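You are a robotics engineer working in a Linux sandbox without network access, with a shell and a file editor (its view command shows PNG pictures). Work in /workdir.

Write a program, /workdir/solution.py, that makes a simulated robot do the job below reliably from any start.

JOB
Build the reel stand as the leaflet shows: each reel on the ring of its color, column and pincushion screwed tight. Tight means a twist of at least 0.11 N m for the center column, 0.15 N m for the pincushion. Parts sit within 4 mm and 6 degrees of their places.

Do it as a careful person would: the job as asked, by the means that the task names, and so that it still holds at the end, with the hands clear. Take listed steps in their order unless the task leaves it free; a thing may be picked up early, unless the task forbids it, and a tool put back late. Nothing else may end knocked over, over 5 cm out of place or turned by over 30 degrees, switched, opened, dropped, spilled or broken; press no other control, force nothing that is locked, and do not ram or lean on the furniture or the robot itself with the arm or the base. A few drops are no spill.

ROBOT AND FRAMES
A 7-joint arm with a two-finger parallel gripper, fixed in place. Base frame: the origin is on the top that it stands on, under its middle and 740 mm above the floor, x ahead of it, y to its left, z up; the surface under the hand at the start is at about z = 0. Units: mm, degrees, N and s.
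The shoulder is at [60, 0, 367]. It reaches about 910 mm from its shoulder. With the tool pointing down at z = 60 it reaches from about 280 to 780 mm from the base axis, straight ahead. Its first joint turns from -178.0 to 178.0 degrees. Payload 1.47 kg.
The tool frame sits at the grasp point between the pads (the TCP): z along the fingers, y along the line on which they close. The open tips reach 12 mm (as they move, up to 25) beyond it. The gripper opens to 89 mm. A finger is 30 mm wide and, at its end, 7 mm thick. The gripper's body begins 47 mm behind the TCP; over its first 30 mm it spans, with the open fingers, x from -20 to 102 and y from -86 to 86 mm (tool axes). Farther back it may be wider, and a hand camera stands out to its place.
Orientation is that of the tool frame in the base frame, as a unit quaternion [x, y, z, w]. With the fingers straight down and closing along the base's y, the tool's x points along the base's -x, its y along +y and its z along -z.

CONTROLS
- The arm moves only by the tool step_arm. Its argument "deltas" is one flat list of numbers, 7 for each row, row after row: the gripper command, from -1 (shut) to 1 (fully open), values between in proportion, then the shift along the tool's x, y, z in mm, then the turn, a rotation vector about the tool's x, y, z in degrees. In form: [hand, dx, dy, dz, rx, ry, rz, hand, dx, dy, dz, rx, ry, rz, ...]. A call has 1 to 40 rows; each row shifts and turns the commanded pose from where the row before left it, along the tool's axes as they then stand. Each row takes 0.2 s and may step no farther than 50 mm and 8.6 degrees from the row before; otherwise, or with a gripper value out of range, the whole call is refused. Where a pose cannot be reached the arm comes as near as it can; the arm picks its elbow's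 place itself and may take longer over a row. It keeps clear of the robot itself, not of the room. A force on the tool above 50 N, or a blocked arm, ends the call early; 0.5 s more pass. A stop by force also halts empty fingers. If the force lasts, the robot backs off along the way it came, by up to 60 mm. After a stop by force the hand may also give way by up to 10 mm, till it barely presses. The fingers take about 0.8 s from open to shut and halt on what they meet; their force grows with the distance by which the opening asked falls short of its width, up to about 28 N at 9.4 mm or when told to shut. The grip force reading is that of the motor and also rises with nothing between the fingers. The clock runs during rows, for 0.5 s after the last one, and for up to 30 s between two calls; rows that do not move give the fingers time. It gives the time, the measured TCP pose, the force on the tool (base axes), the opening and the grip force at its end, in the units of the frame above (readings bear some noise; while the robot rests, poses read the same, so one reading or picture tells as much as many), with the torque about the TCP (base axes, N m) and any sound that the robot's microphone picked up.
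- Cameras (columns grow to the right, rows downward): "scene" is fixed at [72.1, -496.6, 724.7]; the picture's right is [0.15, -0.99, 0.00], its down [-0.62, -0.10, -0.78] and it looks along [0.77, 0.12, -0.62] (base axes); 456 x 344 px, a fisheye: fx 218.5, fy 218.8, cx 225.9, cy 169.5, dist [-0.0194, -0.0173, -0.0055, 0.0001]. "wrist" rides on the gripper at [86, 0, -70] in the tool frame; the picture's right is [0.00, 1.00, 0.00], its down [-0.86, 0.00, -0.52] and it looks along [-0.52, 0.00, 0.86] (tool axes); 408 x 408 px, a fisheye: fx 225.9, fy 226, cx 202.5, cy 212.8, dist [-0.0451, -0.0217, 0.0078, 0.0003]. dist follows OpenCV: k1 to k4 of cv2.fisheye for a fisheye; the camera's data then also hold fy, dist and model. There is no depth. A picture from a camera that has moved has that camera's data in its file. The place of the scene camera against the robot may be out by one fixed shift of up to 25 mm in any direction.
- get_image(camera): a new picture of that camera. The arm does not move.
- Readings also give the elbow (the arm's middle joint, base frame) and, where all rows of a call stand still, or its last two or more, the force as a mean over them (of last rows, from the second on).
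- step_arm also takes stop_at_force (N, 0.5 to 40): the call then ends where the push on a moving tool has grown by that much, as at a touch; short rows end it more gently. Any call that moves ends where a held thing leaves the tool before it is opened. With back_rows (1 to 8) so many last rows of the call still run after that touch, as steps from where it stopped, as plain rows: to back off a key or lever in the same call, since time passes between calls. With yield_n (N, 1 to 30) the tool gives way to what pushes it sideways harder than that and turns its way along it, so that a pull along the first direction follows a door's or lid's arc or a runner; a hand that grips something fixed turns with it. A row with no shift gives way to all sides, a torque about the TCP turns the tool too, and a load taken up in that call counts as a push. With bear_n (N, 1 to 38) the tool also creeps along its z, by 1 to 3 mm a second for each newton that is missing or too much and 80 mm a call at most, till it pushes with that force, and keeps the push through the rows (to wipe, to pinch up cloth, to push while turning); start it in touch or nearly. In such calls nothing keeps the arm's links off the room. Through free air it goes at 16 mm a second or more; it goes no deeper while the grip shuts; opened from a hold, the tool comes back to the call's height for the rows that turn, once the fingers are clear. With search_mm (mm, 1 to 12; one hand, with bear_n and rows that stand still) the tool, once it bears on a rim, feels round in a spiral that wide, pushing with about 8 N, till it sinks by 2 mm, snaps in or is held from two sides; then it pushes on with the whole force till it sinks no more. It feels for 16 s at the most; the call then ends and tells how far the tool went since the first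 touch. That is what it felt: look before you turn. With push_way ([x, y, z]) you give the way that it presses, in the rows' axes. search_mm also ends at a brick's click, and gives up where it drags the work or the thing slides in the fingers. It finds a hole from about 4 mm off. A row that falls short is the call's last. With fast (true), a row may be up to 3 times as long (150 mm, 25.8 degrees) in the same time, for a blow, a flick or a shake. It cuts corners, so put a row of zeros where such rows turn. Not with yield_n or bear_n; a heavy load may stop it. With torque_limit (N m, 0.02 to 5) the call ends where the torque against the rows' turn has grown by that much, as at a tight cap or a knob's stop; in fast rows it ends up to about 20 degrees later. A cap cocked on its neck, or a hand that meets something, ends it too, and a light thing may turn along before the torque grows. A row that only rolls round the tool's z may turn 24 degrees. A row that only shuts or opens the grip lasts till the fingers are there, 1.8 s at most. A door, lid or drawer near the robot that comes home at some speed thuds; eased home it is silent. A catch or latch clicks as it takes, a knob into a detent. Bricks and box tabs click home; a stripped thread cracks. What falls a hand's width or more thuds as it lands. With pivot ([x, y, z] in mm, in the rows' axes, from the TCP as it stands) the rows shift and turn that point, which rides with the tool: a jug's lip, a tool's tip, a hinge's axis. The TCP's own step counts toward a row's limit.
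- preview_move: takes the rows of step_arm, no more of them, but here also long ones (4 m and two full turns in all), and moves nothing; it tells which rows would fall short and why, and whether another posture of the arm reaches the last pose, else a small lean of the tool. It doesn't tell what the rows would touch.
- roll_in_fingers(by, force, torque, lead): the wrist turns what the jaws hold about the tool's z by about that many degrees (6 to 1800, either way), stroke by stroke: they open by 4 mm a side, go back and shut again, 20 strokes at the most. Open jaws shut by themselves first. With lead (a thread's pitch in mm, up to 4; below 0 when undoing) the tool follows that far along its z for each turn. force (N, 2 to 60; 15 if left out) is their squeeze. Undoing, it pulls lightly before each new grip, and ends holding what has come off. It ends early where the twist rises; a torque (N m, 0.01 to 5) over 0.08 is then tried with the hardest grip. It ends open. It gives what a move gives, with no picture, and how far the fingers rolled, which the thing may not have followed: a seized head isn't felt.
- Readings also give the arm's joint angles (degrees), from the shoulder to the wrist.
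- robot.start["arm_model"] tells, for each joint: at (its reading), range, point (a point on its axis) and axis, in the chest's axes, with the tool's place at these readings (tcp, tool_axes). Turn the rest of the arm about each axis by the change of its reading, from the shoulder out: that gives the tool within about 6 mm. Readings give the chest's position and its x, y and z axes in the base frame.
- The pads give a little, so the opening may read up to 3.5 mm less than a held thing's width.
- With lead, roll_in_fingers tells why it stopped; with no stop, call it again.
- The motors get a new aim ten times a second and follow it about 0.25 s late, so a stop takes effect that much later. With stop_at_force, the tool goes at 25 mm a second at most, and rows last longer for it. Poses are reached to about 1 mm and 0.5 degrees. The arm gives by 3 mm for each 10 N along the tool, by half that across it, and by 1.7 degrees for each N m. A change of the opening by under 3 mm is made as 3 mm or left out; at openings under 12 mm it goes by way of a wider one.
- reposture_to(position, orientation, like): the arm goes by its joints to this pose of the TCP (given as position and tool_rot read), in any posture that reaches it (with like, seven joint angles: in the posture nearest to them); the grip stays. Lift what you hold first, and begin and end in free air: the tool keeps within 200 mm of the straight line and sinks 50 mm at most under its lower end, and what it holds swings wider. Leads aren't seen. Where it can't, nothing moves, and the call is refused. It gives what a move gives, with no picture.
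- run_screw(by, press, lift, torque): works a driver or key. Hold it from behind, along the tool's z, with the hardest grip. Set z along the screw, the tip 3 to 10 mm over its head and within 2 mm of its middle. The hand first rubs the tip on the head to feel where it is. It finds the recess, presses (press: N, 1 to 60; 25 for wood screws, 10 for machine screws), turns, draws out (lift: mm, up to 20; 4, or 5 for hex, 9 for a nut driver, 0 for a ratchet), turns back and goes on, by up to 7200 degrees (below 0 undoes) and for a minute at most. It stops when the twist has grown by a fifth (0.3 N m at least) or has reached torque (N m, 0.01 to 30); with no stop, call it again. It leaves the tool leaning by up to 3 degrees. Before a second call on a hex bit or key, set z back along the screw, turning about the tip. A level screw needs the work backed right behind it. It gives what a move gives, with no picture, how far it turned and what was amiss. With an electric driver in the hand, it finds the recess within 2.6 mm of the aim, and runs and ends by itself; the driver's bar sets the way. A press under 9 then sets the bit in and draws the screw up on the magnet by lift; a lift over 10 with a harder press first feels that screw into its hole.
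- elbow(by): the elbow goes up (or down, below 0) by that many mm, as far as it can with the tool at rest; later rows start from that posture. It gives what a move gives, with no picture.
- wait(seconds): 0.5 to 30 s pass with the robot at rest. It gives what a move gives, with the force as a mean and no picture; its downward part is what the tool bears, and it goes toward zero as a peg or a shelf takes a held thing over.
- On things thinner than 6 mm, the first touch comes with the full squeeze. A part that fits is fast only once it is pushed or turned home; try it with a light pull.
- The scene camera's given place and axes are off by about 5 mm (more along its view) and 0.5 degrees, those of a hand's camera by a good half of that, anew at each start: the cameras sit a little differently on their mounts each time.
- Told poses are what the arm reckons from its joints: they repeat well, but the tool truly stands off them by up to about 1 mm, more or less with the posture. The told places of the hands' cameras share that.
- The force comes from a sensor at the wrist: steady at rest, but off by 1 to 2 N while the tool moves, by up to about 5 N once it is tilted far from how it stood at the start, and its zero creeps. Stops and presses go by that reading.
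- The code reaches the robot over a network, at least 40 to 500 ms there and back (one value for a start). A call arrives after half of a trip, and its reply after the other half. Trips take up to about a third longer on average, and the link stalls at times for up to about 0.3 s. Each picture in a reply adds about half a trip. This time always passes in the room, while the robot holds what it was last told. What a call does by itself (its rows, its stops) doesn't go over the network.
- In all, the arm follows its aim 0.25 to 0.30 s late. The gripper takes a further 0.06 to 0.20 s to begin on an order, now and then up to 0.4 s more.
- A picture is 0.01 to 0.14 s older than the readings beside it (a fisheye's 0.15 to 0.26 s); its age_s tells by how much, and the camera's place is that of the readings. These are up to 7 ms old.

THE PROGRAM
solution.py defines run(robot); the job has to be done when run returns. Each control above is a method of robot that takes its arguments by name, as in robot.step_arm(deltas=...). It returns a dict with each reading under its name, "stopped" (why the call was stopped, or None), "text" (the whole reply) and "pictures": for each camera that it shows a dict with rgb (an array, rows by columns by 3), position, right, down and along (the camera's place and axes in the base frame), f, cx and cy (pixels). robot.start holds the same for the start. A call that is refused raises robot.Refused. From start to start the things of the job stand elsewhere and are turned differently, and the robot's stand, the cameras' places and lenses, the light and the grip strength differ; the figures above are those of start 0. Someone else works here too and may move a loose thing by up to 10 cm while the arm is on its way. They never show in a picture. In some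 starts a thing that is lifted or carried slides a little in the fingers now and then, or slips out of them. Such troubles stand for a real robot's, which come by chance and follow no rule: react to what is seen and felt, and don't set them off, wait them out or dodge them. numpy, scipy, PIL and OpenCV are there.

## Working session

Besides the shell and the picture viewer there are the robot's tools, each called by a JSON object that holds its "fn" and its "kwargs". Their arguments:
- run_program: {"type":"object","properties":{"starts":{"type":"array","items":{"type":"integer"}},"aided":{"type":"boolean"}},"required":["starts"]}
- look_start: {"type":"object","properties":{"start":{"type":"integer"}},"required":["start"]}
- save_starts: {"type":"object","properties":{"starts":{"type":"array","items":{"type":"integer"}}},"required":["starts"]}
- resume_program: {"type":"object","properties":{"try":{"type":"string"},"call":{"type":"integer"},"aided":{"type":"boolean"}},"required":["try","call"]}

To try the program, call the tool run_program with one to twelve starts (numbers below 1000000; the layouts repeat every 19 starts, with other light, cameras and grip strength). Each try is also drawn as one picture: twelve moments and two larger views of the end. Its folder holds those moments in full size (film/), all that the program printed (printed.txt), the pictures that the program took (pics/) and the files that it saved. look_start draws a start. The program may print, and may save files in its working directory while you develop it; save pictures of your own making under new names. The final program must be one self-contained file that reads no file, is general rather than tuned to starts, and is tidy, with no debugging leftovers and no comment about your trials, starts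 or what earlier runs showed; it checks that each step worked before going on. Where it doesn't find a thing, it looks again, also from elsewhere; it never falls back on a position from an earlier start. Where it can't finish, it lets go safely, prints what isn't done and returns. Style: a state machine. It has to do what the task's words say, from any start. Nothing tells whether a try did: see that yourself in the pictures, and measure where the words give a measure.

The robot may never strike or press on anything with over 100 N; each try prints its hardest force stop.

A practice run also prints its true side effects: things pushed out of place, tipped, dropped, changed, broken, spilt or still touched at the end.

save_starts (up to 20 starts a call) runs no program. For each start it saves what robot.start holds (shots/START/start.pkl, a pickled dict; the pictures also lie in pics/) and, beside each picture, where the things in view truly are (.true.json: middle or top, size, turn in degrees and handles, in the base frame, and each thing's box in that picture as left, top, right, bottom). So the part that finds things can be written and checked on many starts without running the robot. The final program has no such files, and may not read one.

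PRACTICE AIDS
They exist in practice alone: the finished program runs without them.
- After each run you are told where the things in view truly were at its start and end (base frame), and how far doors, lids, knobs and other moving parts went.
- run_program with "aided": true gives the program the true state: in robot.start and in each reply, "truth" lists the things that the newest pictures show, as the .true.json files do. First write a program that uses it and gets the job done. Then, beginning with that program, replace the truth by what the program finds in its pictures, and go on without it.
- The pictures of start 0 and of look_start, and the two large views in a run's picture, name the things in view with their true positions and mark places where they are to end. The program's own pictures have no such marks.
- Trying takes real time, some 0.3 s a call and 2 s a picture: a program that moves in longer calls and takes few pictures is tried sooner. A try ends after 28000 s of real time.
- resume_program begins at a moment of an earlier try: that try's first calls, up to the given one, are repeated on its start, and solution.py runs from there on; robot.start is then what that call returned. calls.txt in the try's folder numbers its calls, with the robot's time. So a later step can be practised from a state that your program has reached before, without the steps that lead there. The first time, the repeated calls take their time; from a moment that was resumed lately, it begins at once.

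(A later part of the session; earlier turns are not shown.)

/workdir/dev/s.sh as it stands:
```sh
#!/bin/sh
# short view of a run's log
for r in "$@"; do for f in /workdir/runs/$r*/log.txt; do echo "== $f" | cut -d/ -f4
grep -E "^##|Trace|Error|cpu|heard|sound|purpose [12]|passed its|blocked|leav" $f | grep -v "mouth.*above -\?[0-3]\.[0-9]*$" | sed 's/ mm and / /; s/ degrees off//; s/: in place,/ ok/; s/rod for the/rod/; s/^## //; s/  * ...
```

```bash
cd /workdir/tmp; ../dev/s.sh 028 | cut -c1-1700
```

```text
028_start0
P 1 [-44. 52. -8. 116. 16. -33. 18.];centre column ok, 0.36 N m;rod green reel ok;rod red reel ok;rod blue reel ok;green reel ok;red reel ok;blue reel ok;thimble ok;P 1 [-74. 64. 1. 62. 4. 39. -16.];top plate ok;pincushion ok, 0.31 N m;The reel stand is built.;cpu 83;
028_start16
P 2 [ -6. 13. 2. 158. -0. 10. 55.];P 1 [ 44. 46. 2. 137. 2. -48. -2.];centre column ok, 0.37 N m;rod green reel ok;rod red reel ok;rod blue reel ok;P 2 [ 67. 25. 2. 139. -2. 16. -12.];P 2 [89. 47. 2. 96. -3. 38. 62.];P 1 [ 82. 46. 4. 147. 2. -57. -3.];heard: thud;green reel: the arm was stopped (the held thing left the tool; the commanded pose is now t;P 2 [ 94. 23. 3. 141. -4. 16. 45.];green reel: the fingers met something above it;P 1 [ 98. 46. -5. 147. 13. -57. -6.];green reel ok;red reel ok;blue reel: it has moved;blue reel ok;BADFIT [-2 0 2];SLID [-2 0 2] left 4;SLID [-2 0 3] left 4;SLID [-1 0 3] left 4;thimble ok;P 1 [ -6. 2. 5. 164. 1. 29. 0.];top plate ok;P 1 [ 29. 5. 3. 166. -4. 24. -3.];pincushion ok, 0.65 N m;The reel stand is built.;cpu 121;
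028_start18
P 2 [-69. 19. -2. 146. 1. 15. 15.];P 1 [ -37. 40. 20. 119. 60. 39. -129.];centre column ok, 0.36 N m;rod green reel ok 0.1 3.4;rod red reel ok;rod blue reel ok;green reel ok;red reel ok;blue reel ok;thimble ok;top plate ok;pincushion ok, 0.47 N m;The reel stand is built.;cpu 78;
028_start21
P 2 [ -65. 16. 6. 161. 5. -8. -100.];P 1 [ 41. 47. 3. 133. 2. -45. -3.];centre column ok, 0.42 N m;rod green reel ok 0.1 4.2;rod red reel ok;BADFIT [ 0 1 -3];SLID [ 0 -1 -3] left 3;rod blue reel ok;green reel ok;red reel ok;blue reel ok;P 1 [-86. 7. -4. 162. 8. 41. 2.];BADFIT [-2 1 2];P 1 [-85. 22. -3. 144. 4. 14. 84.];thimble ok;top plate ok;P 1 [-41. 7. -1. 159. -20. 42. -9.];heard: thud;pincushion: not at its place;pincushion: it is not to be seen;SLID [0 0 5] left 5;SLID [0 0 4] left 4;SLID [1 0 5] left 5;SLID [0 0 4] left 5;SLID [0 0 4] left 4;SLID [1 1 4] left 5;SLID [0 0 4] left 4;SLID [0 0 5] left 5;SLID [0 0 4] left 4;SLID [0 0 5] left 5;SLID [0 0 4] left 4;SLID [1 0 5] left 5;SLID [0 0 5] left 5;SLID [0 1 5] left 5;SLID [0 1 4] left 4;SLID [0 0 4] left 5;SLID [0 0 4] left 4;SLID [0 1 5] left 5;SLID [0 0 5] left 5;SLID [1 0 5] left 5;SLID [0 1 4] left 4;SLID [1 1 4] left 4;SLID [0 0 4] left 4;pincushion: it does not go on;SLID [0 0 5] left 5;SLID [1 0 5] left 5;SLID [0 0 5] left 5;SLID [0 1 5] left 5;SLID [0 1 4] left 4;SLID [0 0 5] left 5;SLID [0 0 4] left 4;SLID [0 0 5] left 5;SLID [0 1 5] left 5;SLID [0 1 4] left 4;SLID [0 0 4] left 5;SLID [0 0 5] left 5;SLID [0 1 5] left 5;SLID [0 0 5] left 5;SLID [0 0 4] left 4;SLID [1 0 4] left 5;SLID [0 1 5] left 5;SLID [0 1 4] left 5;3 SLID [1 0 4] left 5;SLID [0 0 4] left 5;SLID [1 1 5] left 5;pincushion: it does not go on;SLID [1 0 5] left 5;SLID [1 1 5] left 5;pincushion: it does not go on;SLID [ 2 0 -1] left 2;pincushion: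 it does not go on;SLID [ 2 1 -1] left 2;SLID [0 0 4] left 3;SLID [-1 0 2] left 3;SLID [-1 0 3] left 3;SLID [0 0 3] left 3;SLID [-1 -1 3] left 3;2 SLID [0 0 3] left 3;SLID [0 0 2] left 2;3 SLID [0 0 3
028_start28
P 1 [-111. 35. 18. 159. -23. -42. -42.];centre column ok, 0.32 N m;rod green reel ok;rod red reel ok;rod blue reel ok;P 2 [ -24. 32. 2. 124. -2. 24. -114.];P 1 [-11. 46. 1. 148. 0. -59. -1.];green reel ok;red reel ok;blue reel ok;SLID [-1 1 2] left 2;thimble ok 3.1 0.0;top plate ok;pincushion ok, 0.58 N m;The reel stand is built.;cpu 85;
028_start3
P 2 [-21. 9. -4. 165. -2. 6. 72.];P 1 [ -0. 45. 2. 147. -0. -57. -1.];centre column ok, 0.33 N m;rod green reel ok;rod red reel ok;rod blue reel ok;green reel ok;heard: thud;red reel: the arm was stopped (the held thing left the tool; the commanded pose is now the;P 2 [ 26. 19. -0. 148. 1. 12. -23.];red reel ok;blue reel ok;thimble ok;P 1 [-59. 1. 0. 166. -2. 28. -2.];heard: thud;top plate: the arm was stopped (the held thing left the tool; the commanded pose is now th;top plate ok;P 1 [-23. -1. 0. 174. 2. 22. -0.];pincushion ok, 0.29 N m;The reel stand is built.;cpu 138;
```

```bash
cd /workdir; ls; wc -l src/*.py; cat build.sh; cat dev/s.sh dev/l.sh; ls -d runs/* 2>/dev/null | tail -8; ls -d */ | head -30
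```

```text
build.sh
dev
pics
runs
shots
solution.py
src
start0
tmp
  102 src/a_head.py
  145 src/b_arm.py
  118 src/c_view.py
  188 src/d_shape.py
   54 src/e_parts.py
  150 src/f_find.py
  366 src/g_room.py
  561 src/h_job.py
 1684 total
#!/bin/sh
cd /workdir; cat src/*.py > solution.py; [ "$1" = final ] || cat dev/hook.py >> solution.py; python3 -c "compile(open('solution.py').read(),'s','exec')"
#!/bin/sh
# short view of a run's log
for r in "$@"; do for f in /workdir/runs/$r*/log.txt; do echo "== $f" | cut -d/ -f4
grep -E "^##|Trace|Error|cpu|heard|sound|purpose [12]|passed its|blocked|leav" $f | grep -v "mouth.*above -\?[0-3]\.[0-9]*$" | sed 's/ mm and / /; s/ degrees off//; s/: in place,/ ok/; s/rod for the/rod/; s/^## //; s/  */ /g; s/ ok [0-2]\.[0-9] [0-2]\.[0-9]/ ok/; s/tightened with //; s/^ *held.*purpose/P/' | cut -c1-90 | uniq -c | sed 's/^ *1 //; s/^ *//' | tr '\n' ';'; echo; done; done
#!/bin/sh
# l.sh run pattern lines
awk "/$2/{p=1} p" /workdir/runs/$1*/log.txt | grep -v "match refit_loose" | sed 's/: the force on the tool changed by as much as was aske\?d\?//; s/stop step_arm stopped in/stop/; s/-0\. /0 /g; s/0\. /0 /g; s/-\?0\.\]/0]/g; s/  */ /g; s/true in tool/tt/' | cut -c1-150 | head -${3:-30}
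runs/027_start18
runs/027_start3
runs/028_start0
runs/028_start16
runs/028_start18
runs/028_start21
runs/028_start28
runs/028_start3
dev/
pics/
runs/
shots/
src/
start0/
tmp/
```

```bash
cd /workdir; cat src/h_job.py
```

```text
# ---------------------------------------------------------------- the job

NUDGES = [(0, 0), (0, 0), (1, 0), (-1, 0), (0, 1), (0, -1), (2, 0), (-2, 0), (1.2, 1.2), (-1.2, -1.2), (1.2, -1.2), (-1.2, 1.2)]
LONG = 50                                   # a part that goes on farther than this runs down a rod
PATIENCE = 10                               # failures in one step before the job is given up


class Job:
    """The state machine. Each state is a method that returns the next one."""

    def __init__(self, robot):
        self.robot, self.arm = robot, Arm(robot)
        self.room, self.steps = Room(self.arm.chain, robot.start["pictures"]["scene"]["position"]), leaflet_steps()
        self.mount, self.floor = np.zeros(6), HIGH
        self.views = []                     # the views that the next state builds on
        self.part = self.held = None        # the part in work: on the table, and in the tool frame
        self.purpose, self.misses = FIT, 0  # what it is picked up for, and how often the fingers did not get it
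        self.haunts, self.blanks = [], []   # where the part is still to be sought, and where it was not

    def run(self):
        state = self.find_foot
        while state:
            try:
                state = state()
            except Exception as trouble:    # a refused call or a fit that breaks down is a failure like any other
                state = None if state == self.park else self.note(trouble)
        print(f"Not done: {', '.join(step.name for step in self.steps)}." if self.steps else "The reel stand is built.")

    @property
    def step(self):
        return self.steps[0]

    def note(self, trouble):
        """Counts a failure and picks the state that deals with it."""
        if not self.steps:
            print(f"The last look at the stand failed: {trouble}.")
            return self.park
        print(f"{self.step.name}: {trouble}")
        self.step.failures += 1
        if self.step.failures < PATIENCE:
            return self.recover
        return self.give_up if self.step.failures < PATIENCE + 4 else self.park

    # -- moving and looking

    def go(self, place, frame, like):
        """Rises, swings over and sinks to a pose, feeling for what may be in the way."""
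        arm = self.arm
        self.room.failed.append((place, frame))
        hand, pads = hand_points(arm.width, self.held)
        above = np.clip(self.floor - (place + hand @ frame.T)[:, 2].min(), 0, 50) * UP
        joints = arm.chain.inverse((place + above)[None], frame[None], like[None])[0][0]
        arm.swing(self.room.route(arm.joints, joints, hand, pads, self.floor))
        if not arm.near(place, frame) and arm.feel(place, 7, 5, frame):
            raise Trouble("something is in the hand's way")
        self.room.failed.pop()

    def snap(self):
        self.arm.rest()
        return View(self.robot.get_image(camera="wrist")["pictures"]["wrist"], self.arm.width, self.mount)

    def inspect(self, target, count, distance=170, screened=True):
        """Views of a place from several sides."""
        arm, views = self.arm, []
        if not self.held and arm.hand < 1:
            arm.rise(CRUISE + 50)
            arm.grip(OPEN)
        for _ in range(count):
            self.go(*self.room.vantage(target, distance, self.floor, [v.eye for v in views], arm.joints, self.held, arm.width))
            views.append(self.snap().cut_out(self.room.screens) if screened else self.snap())
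        return views

    def refit_stand(self, views, others=()):
        """Brings the stand's pose up to date; false if it is no longer there."""
        others, stand = [*others, *self.room.loose], self.room.stand
        stand = fit(stand, views, [2, 2, 0.01, 0.003, 0.003, 2], others, (4, 2, 2))
        if match(stand, views, others)[0] < 0.42:
            return False
        self.room.stand = stand
        return True

    def leaning(self, rod, views, others):
        """A rod in its hole in the foot, leaning as the views show it."""
        foot = self.room.stand.foot
        hole = min((foot.place + foot.frame @ at + 10 * UP for at in RINGS.values()), key=lambda h: length(h - rod.place))
        leans = [Body(ROD, hole, turn(lean)) for lean in combos(*[np.arange(-6, 7, 1.5)] * 2, [0]) if length(lean) < 7]
        rod = max(leans, key=lambda body: match(body, views, others)[0] - 0.01 * body.tilt)
        return fit(rod, views, [0.3, 0.3, 0.05, 0.5, 0.5, 0.01], others, (2, 2))

    def refit_rods(self, views):
        parts = self.room.stand.parts
        self.room.stand = Stand([self.leaning(part, views, [other for other in parts if other is not part])
                                 if part.shape is ROD else part for part in parts])

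    def refind_stand(self):
        stand = self.room.stand
        views = self.inspect(stand.middle, 3, 300)
        span = combos(np.arange(-12, 13, 3), np.arange(-12, 13, 3), [0])
        tried = [stand] + [stand.moved(foot.middle - stand.middle, turn_between(stand.foot.frame, foot.frame))
                           for _, foot in find(FOOT, views, stand.middle, 200, wanted=2)]
        tried = [s.moved(span[match(s, views, (), span).argmax()]) for s in tried]
        self.room.stand = max((fit(s, views, SLIDING) for s in tried), key=lambda s: match(s, views)[0])
        if not self.refit_stand(views):
            raise Trouble("the stand is not to be seen")

    def refit_loose(self, views, centre):
        """Brings the poses of the loose parts near a centre up to date, and forgets those that are gone."""
        room = self.room
        for body in [b for b in room.loose if length(b.middle - centre) < 170 and len(best_views(views, b.middle, 2)) > 1]:
            room.loose.remove(body)
            others, near = room.bodies(), best_views(views, body.middle, 3)
            settled = settle(body, near, others)
            if match(settled, near, others)[0] > 0.65 * body.shape.sure:
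                room.loose.append(settled)
            else:
                room.loose += [b for score, b in find(body.shape, views, body.middle, 130, others)[:1] if score > 0.8 * body.shape.sure]

    def refit_held(self, view):
        """Finds how the part sits in the fingers, and returns it where it now is."""
        arm = self.arm
        if arm.width < self.step.width - 4:
            raise Trouble("it slipped out of the fingers")
        part = seat_in_fingers(self.held.carried(arm.place, arm.frame), view, arm.place, arm.frame)
        self.held = part.within(arm.place, arm.frame)
        return part

    def hold_at(self, goal, shift=0):
        """The hand's pose that puts the held part at a goal."""
        frame = goal.frame @ self.held.frame.T
        return goal.place + shift - frame @ self.held.place, frame

    def let_go(self):
        arm = self.arm
        self.held = None
        arm.grip(max(self.step.width + 9, arm.width))
        arm.follow([(arm.place - 50 * arm.frame[:, 2], arm.aim[1])], 12)

    # -- states: getting to know the table

    def find_foot(self):
        """Looks down from a fan of high poses till the foot and the leaflet are found."""
        arm, room = self.arm, self.room
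        around = bearing(arm.place - SHOULDER)
        yaws = [yaw for yaw in around % 30 + np.arange(-150, 121, 30) if abs(yaw) < 125]
        room.stand, room.leaflet, room.walls, self.floor = None, None, [], HIGH
        arm.rise(HIGH - 40)
        self.views = [self.snap()]
        if abs(arm.joints[0] - around) > 20:
            arm.swing(arm.chain.raised(np.linspace(arm.joints, [around, -10, 0, 130, 0, 58, 0], 5)[1:], HIGH - 20))
        while yaws:
            yaw = min(yaws, key=lambda a: abs(a - around) + 0.2 * abs(a))
            yaws.remove(yaw)
            arm.swing([lookout(a) for a in np.linspace(arm.joints[0], yaw, int(abs(yaw - arm.joints[0]) / 32) + 2)[1:]])
            self.views.append(self.snap())
            if len(self.views) > 2 and not room.stand:
                for score, foot in find(FOOT, self.views, SHOULDER, 760)[:1]:
                    if score > FOOT.sure and len(best_views(self.views, foot.top, 2)) > 1:
                        room.stand, around = Stand([foot]), bearing(foot.place + 170 * foot.frame[:, 0] - SHOULDER)
                        yaws = [a for a in yaws if abs((SHOULDER + 400 * heading(a) - foot.place) @ foot.frame[:, 1]) < 570]
            if len(self.views) > 3 and room.stand:
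                leaflet = find_leaflet(self.views, room.stand.middle * [1, 1, 0])
                enough = 0.6 if any(abs(a - around) < 60 for a in yaws) else 0.4
                if edge_match(leaflet, self.views)[0] > enough and len(best_views(self.views, leaflet.front, 2)) > 1:
                    room.leaflet = leaflet
                    room.fence()
                    break
        if not room.leaflet:
            raise Trouble(f"the {'leaflet' if room.stand else 'foot'} is not to be seen")
        self.floor = CRUISE
        return self.measure_foot

    def measure_foot(self):
        """Close views of the foot give its pose, the camera's seat on its mount and the leaflet's edge."""
        room, foot = self.room, self.room.stand.foot
        near = self.inspect(foot.top, 4, screened=False)
        if match(settle(foot, near), near)[0] < 0.6:
            raise Trouble("the foot is not where it was")
        foot = settle(foot, near)
        wide = [view for view in self.views if match(settle(foot, [view]), [view])[0] > 0.7]
        self.mount, foot, error = calibrate(foot, near + wide, self.mount)
        if error > 0.45:
            raise Trouble("the views of the foot do not agree")
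        room.stand, self.views = Stand([foot]), near + self.views
        for view in self.views:
            view.remount(self.mount)
        self.views += self.inspect(room.leaflet.front, 1, 260, screened=False)
        room.leaflet = room.leaflet.fitted(self.views)
        room.fence()
        return self.survey

    def survey(self):
        """Finds the parts on both sides of the foot, and the bare places on the table."""
        room, foot = self.room, self.room.stand.foot
        views = [view.cut_out(room.screens) for view in self.views]
        for side in (-230, 230):
            views += self.inspect(foot.place + side * foot.frame[:, 1], 3, 300)
        room.loose = []
        for shape in (CUSHION, PLATE, *REELS.values(), ROD, COLUMN, THIMBLE):
            wanted = 3 if shape is ROD else 1
            room.loose += [body for score, body in find(shape, views, foot.place, 500, room.bodies(), wanted)[:wanted]
                           if score > 0.65 * shape.sure]
        rods = np.array([body.place for body in room.loose if body.shape is ROD and body.tilt < 10]).reshape(-1, 3)
        if len(rods) > 1:
            row = max((a - b for a in rods for b in rods), key=length)
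            room.rack = Box(rods.mean(0) * [1, 1, 0] + 16 * UP, [min(length(row), 100) / 2 + 28, 14, 16], turn(bearing(row) * UP))
        room.ground = Ground(views, foot.place)
        return self.begin_step

    # -- states: fetching a part

    def begin_step(self):
        if not self.steps:
            return self.review
        foot = self.room.stand.foot
        self.haunts = [foot.place + foot.frame @ [x, y, 0] for x, y in
                       ((0, -230), (0, 230), (0, 0), (-200, -300), (-200, 300), (0, 480), (0, -480), (220, 200), (-250, 0))]
        self.blanks = []
        return self.locate

    def locate(self):
        """Looks closely at the place where the part is thought to be."""
        room, shape = self.room, self.step.shape
        guesses = [body for body in room.loose if body.shape is shape]
        if not guesses:
            return self.seek
        guess = min(guesses, key=lambda body: (far := length(body.middle - room.stand.middle)) + 9 * body.tilt * (far > 100))
        views = self.views = self.inspect(guess.middle, 3)
        room.loose.remove(guess)
        self.refit_loose(views, guess.middle)
        if length(guess.middle - room.stand.middle) < 190 and not self.refit_stand(views):
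            self.refind_stand()
        for score, self.part in find(shape, views, guess.middle, 130, room.bodies())[:1]:
            moved = length(self.part.middle - guess.middle)
            if score > shape.sure * (0.9 - 0.03 * self.step.failures - 0.25 * ramp(moved, 8, 4)):
                room.loose.append(self.part)
                return self.pick if moved < 45 else self.locate
        self.blanks.append(guess.middle)
        if len(self.blanks) == 1:
            self.haunts.insert(0, guess.middle * [1, 1, 0])
        return self.locate

    def seek(self):
        """Searches the next piece of the table for the part."""
        room, shape = self.room, self.step.shape
        if not self.haunts:
            raise Trouble("it is not to be seen")
        centre = self.haunts.pop(0)
        try:
            views = self.inspect(centre, 3, 260)
        except Trouble:
            return self.seek
        room.loose += [body for score, body in find(shape, views, centre, 300, room.bodies(), 2)
                       if score > 0.65 * shape.sure and all(length(body.middle - blank) > 20 for blank in self.blanks)][:1]
        return self.locate

    def pick(self):
        """Takes the part, after a last look that it is still there."""
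        arm, room, step = self.arm, self.room, self.step
        plan = room.plan(self.part, step, self.views, arm.joints) if self.misses < 2 else None
        step.pickups += 1
        if step.pickups > PATIENCE:
            raise Trouble("it does not come to lie well")
        if not plan:
            return self.drag
        grasp, self.purpose, way_out = plan
        arm.grip(grasp.opening)
        ahead = grasp.frame[:, 2]
        self.go(grasp.place - 45 * ahead, grasp.frame, grasp.joints)
        view, others = self.snap(), room.bodies(self.part)
        seen = fit(self.part, [view], [0.5, 0.5, 0.01, 0.003, 0.003, 0.3], others)
        place = grasp.place + seen.middle - self.part.middle
        if match(seen, [view], others)[0] < 0.5 * step.shape.sure / (1 + step.failures) or length(place - grasp.place) > 3.5:
            raise Trouble("it has moved")
        room.failed.append((grasp.place, grasp.frame))
        self.misses += 1
        if arm.feel(place, 4, 4, grasp.frame):
            if length(arm.place - place) > 12:
                raise Trouble("the fingers met something above it")
            arm.move(arm.place - (1.5 + tip_reach(step.width) - tip_reach(grasp.opening)) * ahead)
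        arm.grip(0)
        if abs(arm.width - step.width) > 3:
            arm.grip(grasp.opening)
            raise Trouble("the fingers missed it")
        held = grasp.held.carried(place, grasp.frame).within(arm.place, arm.frame)
        self.held = held.moved(-held.middle * [0, 1, 0], unit(np.cross(held.axis, held.axis * [1, 0, 1])) * angle(held.axis, held.axis * [1, 0, 1]))
        room.loose.remove(self.part)
        room.failed.pop()
        self.misses = 0
        if way_out.any():
            arm.move(arm.place + way_out, step=6)
        arm.rise(arm.place[2] + 35, 10)
        return self.insert if self.purpose == FIT else self.set_down

    def drag(self):
        """Draws a part that the fingers cannot get round toward the open, with their shut tips on its top."""
        arm, self.misses = self.arm, 0
        if self.part.shape is ROD and self.part.tilt < 10:
            raise Trouble("the hand cannot get at it")
        place, frame, joints, shift = self.room.tug(self.part, arm.joints)
        arm.grip(0)
        self.go(place + 25 * UP, frame, joints)
        if arm.feel(place - 6 * UP, 2.5, 1.5) and arm.place[2] < place[2] + 6:
            arm.follow([(arm.place + shift, frame)], 2.0, bear_n=4, push_way=(-UP @ frame).tolist())
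        arm.rise(arm.place[2] + 40, 10)
        return self.locate

    def set_down(self):
        """Puts the part on a free spot, from where it can be taken better."""
        arm, room, step = self.arm, self.room, self.step
        part = self.refit_held(self.snap())
        cost, goal, place, frame, joints = room.placings(self.held, step.width, room.goals(self.purpose, step, part), arm.joints)
        if cost == np.inf:
            hanging = self.held.carried(arm.place, tool_frame(0, 0))
            cost, goal, place, frame, joints = room.placings(self.held, step.width, room.goals(SHIFT, step, hanging), arm.joints)
        if cost == np.inf:
            raise Trouble("there is no room to put it down")
        self.go(place + 35 * UP, frame, joints)
        self.refit_held(self.snap())
        place, frame = self.hold_at(goal)
        arm.move(place + 25 * UP, frame)
        if not arm.feel(place - 25 * UP, 2.5, 1.5) or arm.place[2] > place[2] + 12 + 3 * step.failures:
            room.ground.spots = room.ground.spots[length(room.ground.spots - goal.middle * [1, 1, 0]) > 70]
            raise Trouble("the spot is no bare table")
        part = self.held.carried(arm.place, arm.frame)
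        room.loose.append(part.moved(-part.lowest * UP))
        arm.move(arm.place + 0.5 * UP)
        self.let_go()
        return self.locate

    # -- states: putting a part on

    def line_up(self, seat, height, nudge):
        """Brings the held part over its seat (given on the foot) by sight. Returns the seat and the way from it
        to where the part enters."""
        arm, room = self.arm, self.room
        for _ in range(3):
            view = self.snap()
            part = self.refit_held(view)
            if not self.refit_stand([view], [part]):
                self.refind_stand()
                raise Trouble("the stand has moved")
            goal, mouth = seat.carried(room.stand.foot.place, room.stand.foot.frame), np.zeros(3)
            for rod in room.stand.parts:
                if rod.shape is ROD and seat.shape in REELS.values() and length((rod.place - goal.place)[:2]) < 10:
                    mouth = (rod.top - goal.place) * [1, 1, 0]
            place, frame = self.hold_at(goal, mouth + nudge + (height - goal.place[2]) * UP)
            done = length((place - arm.place)[:2]) < 1.5 and abs(place[2] - arm.place[2]) < 3
            if arm.feel(place, 4, 4, frame):
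                raise Trouble("it touched too early")
            if done:
                break
        return goal, mouth + nudge

    def lower(self, goal, mouth):
        """Lowers the held part from over its mouth toward its goal, and returns how far above that it stops.
        Where it sticks halfway, it is shifted a little, or turned if it has more holes than one."""
        arm, step = self.arm, self.step
        depth, spins = step.entry - step.rest, (2.5, -2.5, 5, -5, 0, 0, 3.5, -3.5, 7, -7)
        legs = [mouth + (depth - 12) * UP, 0.7 * mouth + 20 * UP] if depth > LONG else []
        end, frame = self.hold_at(goal, (0 if legs else mouth) - 3 * UP)
        if not any(arm.feel(self.hold_at(goal, leg)[0], 3, 3) for leg in legs):
            arm.feel(end, 3, 2)
        for k, spin in enumerate(spins):
            above = self.held.carried(arm.place, arm.frame).place[2] - step.rest
            if not 4 < above < depth - 14:
                break
            turned = goal.moved(0, spin * UP * bool(step.shape.fold))
            place, twisted = self.hold_at(turned, 2.5 * heading(137 * k) if legs else mouth + 0.2 * min(k, 4) * heading(137 * k))
            arm.move(arm.place + 2 * UP)
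            arm.move(place + (above + 2) * UP, twisted)
            if not arm.feel(place + (above - 6) * UP, 3, 2):
                arm.feel(end, 3, 2, frame)
        return self.held.carried(arm.place, arm.frame).place[2] - step.rest

    def insert(self):
        """Lowers the part onto its seat; where it lands on a rim, tries again close by."""
        arm, room, step = self.arm, self.room, self.step
        depth, highest, taken = step.entry - step.rest, -np.inf, self.held.axis
        for attempt, nudge in enumerate(NUDGES):
            if attempt and depth > LONG:
                views = self.inspect(room.stand.foot.place + 85 * UP, 2)
                self.refit_stand(views)
                self.refit_rods(views)
            if not attempt or depth > LONG:
                cost, goal, place, frame, joints = room.placings(self.held, step.width, room.seats(step), arm.joints)
                if cost == np.inf:
                    raise Trouble("the hand has no room at the stand")
                seat = goal.within(room.stand.foot.place, room.stand.foot.frame)
                self.go(place + (depth + 40) * UP, frame, joints)
            across = unit(frame[:, 1] * [1, 1, 0])
            goal, mouth = self.line_up(seat, step.entry + 12, step.play * (nudge[0] * np.cross(UP, across) + nudge[1] * across))
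            if angle(self.held.axis, taken) > 15 or step.lead and (angle(self.held.axis, -UP) > 4 or abs(self.held.place[0]) > 3):
                raise Trouble("it sits askew in the fingers")
            above = self.lower(goal, mouth)
            if arm.width < step.width - 4:
                raise Trouble("it slipped out of the fingers")
            if above < min(4, depth / 2) or above < min(7, highest - 0.8 * depth):
                arm.move(arm.place + 0.5 * UP)
                if step.lead:
                    return self.screw
                self.let_go()
                return self.check
            highest = max(highest, above)
            arm.feel(arm.place + (depth + 12 - above) * UP, 8, 4)
        raise Trouble("it does not go on")

    def centre_on_screw(self, back=0):
        """Opens the fingers and sets the hand on the axis of the stand, rolled back by some degrees."""
        arm = self.arm
        arm.grip(self.step.width + 9)
        frame = tipped(-arm.frame[:, 2]).T @ arm.frame @ turn(-back * UP)
        arm.follow([(self.room.stand.foot.place + arm.place[2] * UP, frame)])

    def screw(self):
        """Runs the part down its thread, a few strokes at a time, till the twist rises."""
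        arm, step = self.arm, self.step
        self.held, turns = None, (step.rest - step.home) / step.lead + 2
        for by in [120] + [360] * int(turns + 0.5):
            arm.read(self.robot.roll_in_fingers(by=by, force=20, torque=0.13, lead=step.lead))
            stopped = arm.stopped
            self.centre_on_screw()
            if stopped and by > 120:
                break
        return self.tighten

    def tighten(self):
        """Twists with the hardest grip till the part comes to a firm stop, and reads the twist at the wrist."""
        arm, step = self.arm, self.step
        for _ in range(3):
            self.centre_on_screw(back=70 * (arm.joints[6] > 100))
            slack, twists = arm.twist, []
            arm.grip(0)
            for _ in range(20):
                arm.follow([(arm.aim[0], arm.aim[1] @ turn(1.5 * UP))])
                twists.append(slack - arm.twist)
                if arm.stopped or twists[-1] > step.firm:
                    break
            step.twist = max(twists)
            if step.twist > step.firm:
                break
        self.let_go()
        return self.check

    def seated(self, seat, views):
        """The part of this step, fitted to the views near its seat."""
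        step, others = self.step, self.room.stand.parts
        if step.shape is ROD:
            return self.leaning(seat, views, others)
        rises = np.outer(np.arange(0, step.rest - step.home + 1), UP)
        spin = max(range(-15, 16) if step.shape.fold else [0], key=lambda s: match(seat.moved(0, s * UP), views)[0])
        part = seat.moved(rises[match(seat, views, others, rises).argmax()], spin * UP)
        for _ in range(2):
            part = fit(part, views, [1, 1, 0.7, 0.5, 0.5, 0.1], others)
        return part

    def check(self):
        """Looks whether the part of this step sits at its place."""
        room, step = self.room, self.step
        views = self.inspect(room.home(step).middle, 2)
        if not self.refit_stand(views, [room.home(step)]):
            self.refind_stand()
            return self.check
        seat = room.home(step)
        part = self.seated(seat, views)
        off, spin = part.place - seat.place, turn_between(seat.frame, part.frame)[2] * bool(step.shape.fold)
        if match(part, views, room.stand.parts)[0] < max(0.7 * step.shape.sure, 0.33) or length(off[:2]) > 3.8 or part.tilt > 8:
            print(f"{step.name}: not at its place")
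            room.loose += [body for score, body in find(step.shape, views, seat.middle, 130, room.bodies())[:1]
                           if score > 0.8 * step.shape.sure]
            step.failures += 1
            return self.begin_step if step.failures < PATIENCE else self.give_up
        if abs(spin) > 2.5 + step.failures // 3 or step.lead and (off[2] > 3 or step.twist < 1.15 * step.tight):
            self.part = part
            return self.take_up
        print(f"{step.name}: in place, {length(off):.1f} mm and {part.tilt:.1f} degrees off"
              + f", tightened with {step.twist:.2f} N m" * bool(step.lead))
        room.stand = Stand(room.stand.parts + [part if step.shape is ROD else seat])
        if PLATE not in [body.shape for body in room.stand.parts]:
            self.refit_rods(views)
        room.loose = [body for body in room.loose if body.shape is not step.shape or step.shape is ROD]
        room.failed = []
        self.steps.pop(0)
        return self.begin_step

    def take_up(self):
        """Goes back to a part that is on the stand, but not yet tight or not square with the foot."""
        arm, room, step, part = self.arm, self.room, self.step, self.part
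        step.failures += 1
        if step.failures >= PATIENCE:
            return self.give_up
        held, seat = Body(step.shape, step.grips[0] * UP, turn([180, 0, 0])), room.home(step)
        seats = [seat.moved((part.place[2] - step.home) * UP, spin * UP) for spin in range(0, 360, 20)]
        cost, _, place, frame, joints = room.placings(held, step.width, seats, arm.joints)
        if cost == np.inf:
            raise Trouble("the hand has no room at the stand")
        arm.grip(step.width + 15)
        self.go(place + 70 * UP, frame, joints)
        if arm.feel(place, 4, 4):
            raise Trouble("the fingers met something above it")
        if step.lead:
            return self.screw
        arm.grip(0)
        arm.follow([(arm.aim[0], turn(turn_between(part.frame, seat.frame)[2] * UP) @ arm.aim[1])], swing=1.5)
        self.let_go()
        return self.check

    # -- states: trouble and the end

    def recover(self):
        """Gets clear after a failure and goes on from what is found."""
        arm, room, step = self.arm, self.room, self.step
        if not room.ground:
            return self.find_foot
        arm.rest(2)
        if self.held and arm.width > step.width - 4:
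            arm.rise(min(arm.place[2] + 30, 200), 10)
            if self.purpose == FIT and (step.failures % 2 or step.shape is ROD):
                return self.insert
            self.purpose = STAND_UP if step.failures % 4 < 3 else SHIFT
            return self.set_down
        self.begin_step()
        if self.held:
            self.haunts.insert(0, arm.place * [1, 1, 0])
            step.pickups = 0
        dropped, self.held = self.held, None
        if arm.place[2] < CRUISE + 60:
            self.let_go()
        if length((arm.place - room.stand.middle)[:2]) < 110 and (dropped or step.lead or step.shape is PLATE):
            step.failures -= 1
            return self.check
        return self.locate

    def review(self):
        """A last look at the whole stand."""
        stand = self.room.stand
        views = self.inspect(stand.middle + 50 * UP, 4, 200)
        self.refit_stand(views)
        for part in self.room.stand.parts[1:]:
            others = self.room.bodies(part)
            if part.shape not in (ROD, COLUMN) and match(part, views, others)[0] < 0.5 * part.shape.sure:
                print(f"The {part.shape.name} no longer shows at its place.")
        return self.park

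    def give_up(self):
        """Puts down what is held: on a free spot or, failing that, on what lies below."""
        arm, step = self.arm, self.step
        if self.held and arm.width > step.width - 4:
            self.purpose = SHIFT if step.failures % 2 else STAND_UP
            if step.failures < PATIENCE + 3:
                self.set_down()
            elif arm.feel(arm.place * [1, 1, 0], 3, 4):
                self.let_go()
        return self.park

    def park(self):
        self.arm.rise(HIGH - 40)
        return None


def run(robot):
    Job(robot).run()
```

```bash
cd /workdir; cat src/a_head.py src/b_arm.py src/e_parts.py
```

```text
"""Builds the reel stand with a 7-joint arm and its wrist camera.

The program is a state machine (class Job). Each round it looks at the stand, takes the first
step of the leaflet that is not done, finds and fetches that part, fits it, and checks the result.
Parts are found by fitting their outlines to pictures from several sides.
Units are mm, degrees, N and N m; the table top is z = 0.
"""
import cv2
import numpy as np
from scipy.optimize import least_squares
from scipy.spatial.transform import Rotation

UP = np.array([0.0, 0.0, 1.0])
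CAMERA = np.array([86.0, 0.0, -70.0])       # wrist camera in the tool frame
CAMERA_FRAME = np.array([[0, 1, 0], [-0.857, 0, -0.515], [-0.515, 0, 0.857]]).T
SIGHT = np.array([-0.47, 0.0, 0.883])       # its clearest line of sight, tool frame
SHOULDER = np.array([60.0, 0.0, 367.0])
FOLDED = 176.0                              # the elbow is not bent further than this
OPEN = 88.8                                 # widest opening of the fingers
CRUISE = 105.0                              # hand and load travel above this height
HIGH = 285.0                                # above all that stands on the table


class Trouble(Exception):
    """A step did not work out and may be tried again."""


# ---------------------------------------------------------------- geometry

def length(v):
    return np.linalg.norm(v, axis=-1)


def unit(v):
    v = np.asarray(v, float)
    return v / (length(v)[..., None] + 1e-12)


def heading(degrees):
    a = np.radians(degrees)
    return np.stack([np.cos(a), np.sin(a), 0 * a], -1)


def bearing(v):
    return np.degrees(np.arctan2(v[..., 1], v[..., 0]))


def angle(a, b):
    return np.degrees(np.arccos(np.clip((unit(a) * unit(b)).sum(-1), -1, 1)))


def turn(vector):
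    """Rotation matrix of a rotation vector in degrees."""
    return Rotation.from_rotvec(vector, degrees=True).as_matrix()


def turn_between(a, b):
    """Rotation vector, in the axes of a, that takes frame a to frame b."""
    return Rotation.from_matrix(np.swapaxes(a, -1, -2) @ b).as_rotvec(degrees=True)


def tipped(axis):
    """The least rotation that takes the vertical to this axis."""
    return turn(unit(np.cross(UP, axis) + [1e-9, 0, 0]) * angle(UP, axis)[..., None])


def tool_frame(yaw, lean):
    """Fingers down with the camera toward yaw, then leaned so that the camera rises."""
    return turn(np.multiply.outer(yaw, UP)) @ np.diag([1.0, -1, -1]) @ turn(np.multiply.outer(lean, [0, 1.0, 0]))


def combos(*axes):
    """All combinations of the given values, one per row."""
    return np.stack(np.meshgrid(*axes, indexing="ij"), -1).reshape(-1, len(axes)).astype(float)


def tip_reach(opening):
    """How far the finger tips reach beyond the TCP."""
    return np.sqrt(55.0 ** 2 - (35.5 - (OPEN - opening) / 2) ** 2) - 30.0


def hand_blocks(opening):
    """The hand as boxes in the tool frame: low and high corner of each, the fingers first."""
    half, tip = opening / 2, tip_reach(opening)
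    blocks = []
    for side in (-1, 1):
        for x, inner, outer, back, front in ((15, half, half + 7, tip - 14, tip),
                                             (15, half, half + 12, tip - 39, tip - 14),
                                             (14, half + 1, half + 27, tip - 60, tip - 39),
                                             (19, 20, max(half + 42, 62), -90, tip - 60)):
            blocks.append(((-x, min(side * inner, side * outer), back), (x, max(side * inner, side * outer), front)))
    return np.array(blocks + [((-20, -50, -77), (20, 50, -47)), ((-38, -54, -190), (38, 54, -72)),
                              ((66, -20, -100), (104, 20, -58)), ((38, -9, -180), (96, 9, -100)),
                              ((-76, -24, -140), (-38, 24, -85))], float)


def block_points(block, spacing):
    """Points on the faces of a box."""
    points = combos(*(np.linspace(a, b, int((b - a) / spacing) + 2) for a, b in block.T))
    return points[((points == block[0]) | (points == block[1])).any(1)]


# ---------------------------------------------------------------- the arm

class Chain:
    """Kinematics of the arm, for many poses at once."""

    def __init__(self, model):
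        points = np.array([*model["point"], model["tcp"]], float)
        axes, tool = unit(model["axis"]), np.array(model["tool_axes"], float).T
        for j, reading in enumerate(model["at"]):
            back = turn(-reading * axes[j])
            points[j + 1:] = (points[j + 1:] - points[j]) @ back.T + points[j]
            axes[j + 1:], tool = axes[j + 1:] @ back.T, back @ tool
        self.points, self.axes = points + SHOULDER * UP, axes
        self.tool = Rotation.from_matrix(tool).as_matrix()
        self.low, self.high = np.array(model["range"], float).T + np.outer([1, -1], [8, 8, 8, 0, 8, 8, 8])

    def forward(self, joints):
        """Joint points (the TCP last), joint axes and tool frame."""
        frame, points, axes = np.eye(3)[None], [np.tile(self.points[0], (len(joints), 1))], []
        for j, axis in enumerate(self.axes):
            frame = frame @ turn(joints[:, j, None] * axis)
            axes.append(frame @ axis)
            points.append(points[-1] + frame @ (self.points[j + 1] - self.points[j]))
        return np.stack(points, 1), np.stack(axes, 1), frame @ self.tool

    def step_toward(self, joints, places, frames, weights, free, drift=0.0):
        """One step of the free joints toward the poses. Weights tell how much a miss counts: along x, y and z,
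        about them, and in the fold of the elbow. Returns the new joint angles and the misses."""
        points, axes, reached = self.forward(joints)
        fold = np.minimum(FOLDED - joints[:, 3:4], 0)
        miss = np.hstack([places - points[:, 7], turn_between(np.eye(3), frames @ reached.swapaxes(1, 2)), fold]) * weights
        slope = np.concatenate([np.radians(np.cross(axes, points[:, 7:] - points[:, :7])), axes,
                                (fold[..., None] < 0) * np.eye(7)[:, 3:4]], 2) * np.outer(free, weights)
        drift = (2 - joints) * drift
        rest = miss - (drift[:, None] @ slope)[:, 0]
        step = drift + (slope @ np.linalg.solve(slope.swapaxes(1, 2) @ slope + 1e-3 * np.eye(7), rest[..., None]))[..., 0]
        return np.clip(joints + step / np.maximum(1, abs(step).max(1, keepdims=True) / 20), self.low, self.high), miss

    def inverse(self, places, frames, joints=None):
        """Joint angles near the given ones, or else with the elbow up, and whether they reach the poses.
        Where the elbow would fold too far, it swings out to the side."""
        fresh = joints is None
        if fresh:
            joints = np.tile([0.0, 15, 0, 125, 0, 40, 0], (len(places), 1))
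            joints[:, 0] = bearing(places - 250 * frames[:, :, 2] - SHOULDER)
            joints[:, 6] = (joints[:, 0] - bearing(frames[:, :, 1]) + 90) % 360 - 180
        for remaining in range(28 if fresh else 14, 0, -1):
            drift = np.array([0, 0, 0.3, 0, 0.1, 0, 0]) * (fresh and remaining > 6)
            joints, miss = self.step_toward(joints, places, frames, [0.2, 0.2, 0.2, 1, 1, 1, 0.5], np.ones(7), drift)
        return joints, (length(miss[:, :6]) < 0.3) & (joints[:, 3] < FOLDED + 3.5)

    def raised(self, joints, height):
        """These postures with the tool lifted to a height. It may tilt for that, but the wrist never flips over."""
        points, _, frames = self.forward(joints)
        places = np.maximum(points[:, 7], [-np.inf, -np.inf, height])
        for _ in range(8):
            joints = self.step_toward(joints, places, frames, [0.6, 0.6, 2, 1, 1, 1, 6], [1, 1, 0, 1, 0, 1, 0])[0]
        return joints


class Arm:
    """Moves the tool, and keeps track of the commanded pose that the rows build on."""

    def __init__(self, robot):
        self.robot, self.chain, self.hand = robot, Chain(robot.start["arm_model"]), 1.0
        self.read(robot.start)

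    def read(self, reply, aim=None):
        self.place, self.frame = np.array(reply["position"], float), Rotation.from_quat(reply["tool_rot"]).as_matrix()
        self.joints, self.width = np.array(reply["joint angles"], float), reply["width"]
        self.force, self.twist = np.array(reply["contact_force"], float), self.frame[:, 2] @ reply["wrist_torque"]
        self.stopped, self.aim = reply["stopped"], (self.place, self.frame)
        if aim is not None and not self.stopped and self.near(*aim):
            self.aim = (aim[0] + 0.3 * (self.place - aim[0]), aim[1] @ turn(0.3 * turn_between(aim[1], self.frame)))

    def near(self, place, frame):
        return length(place - self.place) < 2.5 and length(turn_between(frame, self.frame)) < 1.5

    def follow(self, poses, step=35.0, swing=8.0, **options):
        """Runs straight from pose to pose; true if nothing stopped the tool."""
        rows, (place, frame) = [], self.aim
        for goal, goal_frame in poses:
            spin = turn_between(frame, goal_frame)
            count = int(max(length(goal - place) / step, length(spin) / swing)) + 1
            shift = (goal - place) / count
            for _ in range(count):
                row = [self.hand, *(shift @ frame), *(spin / count)]
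                place, frame = place + shift, frame @ turn(spin / count)
                rows.append((row, (place, frame)))
        for first in range(0, len(rows), 40):
            batch = rows[first:first + 40]
            self.read(self.robot.step_arm(deltas=[float(x) for row, _ in batch for x in row], **options), batch[-1][1])
            if self.stopped or length(self.place - batch[-1][1][0]) > 25:
                return False
        return True

    def move(self, place, frame=None, step=35.0):
        """A straight move through free air."""
        frame = self.aim[1] if frame is None else frame
        for _ in range(3):
            self.follow([(place, frame)], step)
            if self.stopped:
                raise Trouble(f"the arm was stopped ({self.stopped})")
            if self.near(place, frame):
                return
        raise Trouble("the arm does not reach its goal")

    def rise(self, height, step=35.0):
        """Goes straight up to a height, or as near to it as the joints allow."""
        if height > self.place[2] + 2:
            self.follow([(self.aim[0] + (height - self.place[2]) * UP, self.aim[1])], step)
            if self.stopped:
                raise Trouble(f"the arm was stopped ({self.stopped})")

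    def feel(self, place, force=3.0, step=2.0, frame=None):
        """A slow straight move that ends at a touch; true if it touched."""
        return not self.follow([(place, self.aim[1] if frame is None else frame)], step, stop_at_force=force)

    def swing(self, postures):
        """Goes from posture to posture with all joints turning evenly. After a stop it goes back one leg."""
        for posture in postures:
            before = self.joints
            self.take(posture)
            if reason := self.stopped:
                self.take(before)
                raise Trouble(f"the arm was stopped ({reason})")

    def take(self, posture):
        points, _, frames = self.chain.forward(posture[None])
        place, frame = points[0, 7], frames[0]
        try:
            self.read(self.robot.reposture_to(position=place.tolist(), like=posture.tolist(),
                                              orientation=Rotation.from_matrix(frame).as_quat().tolist()), (place, frame))
        except self.robot.Refused:
            self.move(place, frame)

    def rest(self, rows=1):
        self.read(self.robot.step_arm(deltas=[self.hand, 0, 0, 0, 0, 0, 0] * rows), self.aim)

    def grip(self, opening):
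        self.hand = float(np.clip(2 * opening / OPEN - 1, -1, 1))
        self.rest(1)
        self.rest(2)


# ---------------------------------------------------------------- the parts

RINGS = {GREEN: 41 * heading(0), RED: 41 * heading(120), BLUE: 41 * heading(240)}       # in the foot's frame
PEG = 65 * heading(180)
DECK = 26.2                                 # height of the foot's top
LEVELS = (0, 8, DECK)                       # table, board, foot

FOOT = Shape("foot", [(0, 0, 0), (83, 0, 0), (86, 4, 0), (84, 13, 0), (78.5, DECK, 0), (0, DECK, 0)],
             (GREEN, RINGS[GREEN] + DECK * UP, 12), [(0, 48, [0])], 0.8,
             [(*at[:2], DECK, 22.4, tone) for tone, at in RINGS.items()], fold=1)
COLUMN = Shape("centre column", [(0, 0, BROWN), (12.9, 0, BROWN), (12.9, 13, BROWN), (11.6, 16, BROWN), (12.4, 22, BROWN),
                                 (12, 47, BROWN), (11, 54, BROWN), (12.9, 57.5, BROWN), (12.9, 61.5, BROWN),
                                 (3.3, 61.5, BRASS), (3.3, 90, BRASS), (0, 90, 0)],
               (BRASS, 76 * UP, 4), [(90, 40, LEVELS), (0, 1, LEVELS), (78, 30, [0]), (101, 30, [0])], 0.7)
ROD = Shape("rod", [(0, 0, BRASS), (2, 0, BRASS), (3, 2, BRASS), (3, 85, BRASS), (2, 87, BRASS), (0, 87, 0)],
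            (BRASS, 44 * UP, 3), [(0, 1, [9]), (90, 60, LEVELS), (83, 60, [0]), (70, 60, [0])], 0.42)
REELS = {tone: Shape(f"{name} reel", [(0, 0, DARK), (5.1, 0, PALE), (17.2, 0, 0), (17.2, 3.5, 0), (16.4, 3.5, tone),
                                      (16.4, 42.5, 0), (17.2, 42.5, 0), (17.2, 46, PALE), (5.1, 46, DARK), (0, 46, 0)],
                     (tone, 23 * UP, 9), [(0, 1, LEVELS), (90, 24, LEVELS), (15, 8, [0]), (35, 12, [0]), (55, 16, [0]), (76, 20, [0])], 0.75)
         for tone, name in ((GREEN, "green"), (RED, "red"), (BLUE, "blue"))}
THIMBLE = Shape("thimble", [(0, 0, 0), (9.8, 0, 0), (9, 3, 0), (7.7, 18, WHITE), (5.5, 21, WHITE), (0, 22, 0)],
                (WHITE, 20 * UP, 4), [(0, 1, LEVELS), (96, 16, LEVELS), (22, 8, [0])], 0.63)
PLATE = Shape("top plate", [(0, 0, BROWN), (52.3, 0, BROWN), (52.3, 6, BROWN), (16.7, 6, BROWN), (16.7, 18, BROWN),
                            (4.4, 18, DARK), (0, 18, 0)],
              (DARK, 6 * UP, 3), [(0, 8, (17, 8, 0)), (12, 12, (0, 8)), (25, 16, (0, 8))], 0.75,
              [(*at[:2], 6, 4.4, 0) for at in RINGS.values()], fold=3)
CUSHION = Shape("pincushion", [(0, 0, BROWN), (15, 0, BROWN), (15, 7.3, BROWN), (26, 7.3, BROWN), (25.6, 17.5, RED),
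                               (27.5, 22.5, RED), (27.5, 29.5, RED), (22.3, 38.3, RED), (5.8, 44.4, GREEN), (0, 45, 0)],
                (RED, 28 * UP, 14), [(0, 1, LEVELS)] + [(tilt, 18, (0, 8)) for tilt in (15, 34, 60, 88, 120)], 0.8)


class Step:
    """One part of the leaflet and how it is put on. Its bottom meets the stand at the height entry and ends at
    the height home, over spot. It is gripped at one of the heights grips, where it is width wide, with the hand
    leaning against its axis by lean at most. Its hole is felt for in steps of play. A screwed part rests on its thread at the height rest; it needs the
    twist tight, and is twisted up to firm, so that it is at the end of its thread."""

    def __init__(self, name, shape, spot, entry, home, grips, width, lean, play, rest=None, lead=0.0, tight=0.0, firm=0.0):
        self.name, self.shape, self.spot, self.entry, self.home = name, shape, spot, entry, home
        self.grips, self.width, self.lean, self.play = grips, width, lean, play
        self.rest, self.lead, self.tight, self.firm = rest or home, lead, tight, firm
        self.failures, self.pickups, self.twist = 0, 0, 0.0


def leaflet_steps():
    middle = np.zeros(3)
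    return [Step("centre column", COLUMN, middle, 41, DECK, (52, 42, 32), 25.5, 0, 1.4, rest=30, lead=1.5, tight=0.11, firm=0.36),
            *(Step(f"rod for the {REELS[tone].name}", ROD, at, DECK, 10, (72, 80, 58, 44), 6.1, 90, 1.5) for tone, at in RINGS.items()),
            *(Step(REELS[tone].name, REELS[tone], at, 97, DECK, (40, 30, 48), 33.4, 30, 2.2) for tone, at in RINGS.items()),
            Step("thimble", THIMBLE, PEG, 41, DECK, (30, 22), 17.9, 45, 3.0),
            Step("top plate", PLATE, middle, 116, 86, (32.5,), 33.8, 0, 1.4),
            Step("pincushion", CUSHION, middle, 116, 104, (28, 20), 55.1, 0, 1.4, rest=111.5, lead=1.25, tight=0.15, firm=0.28)]
```

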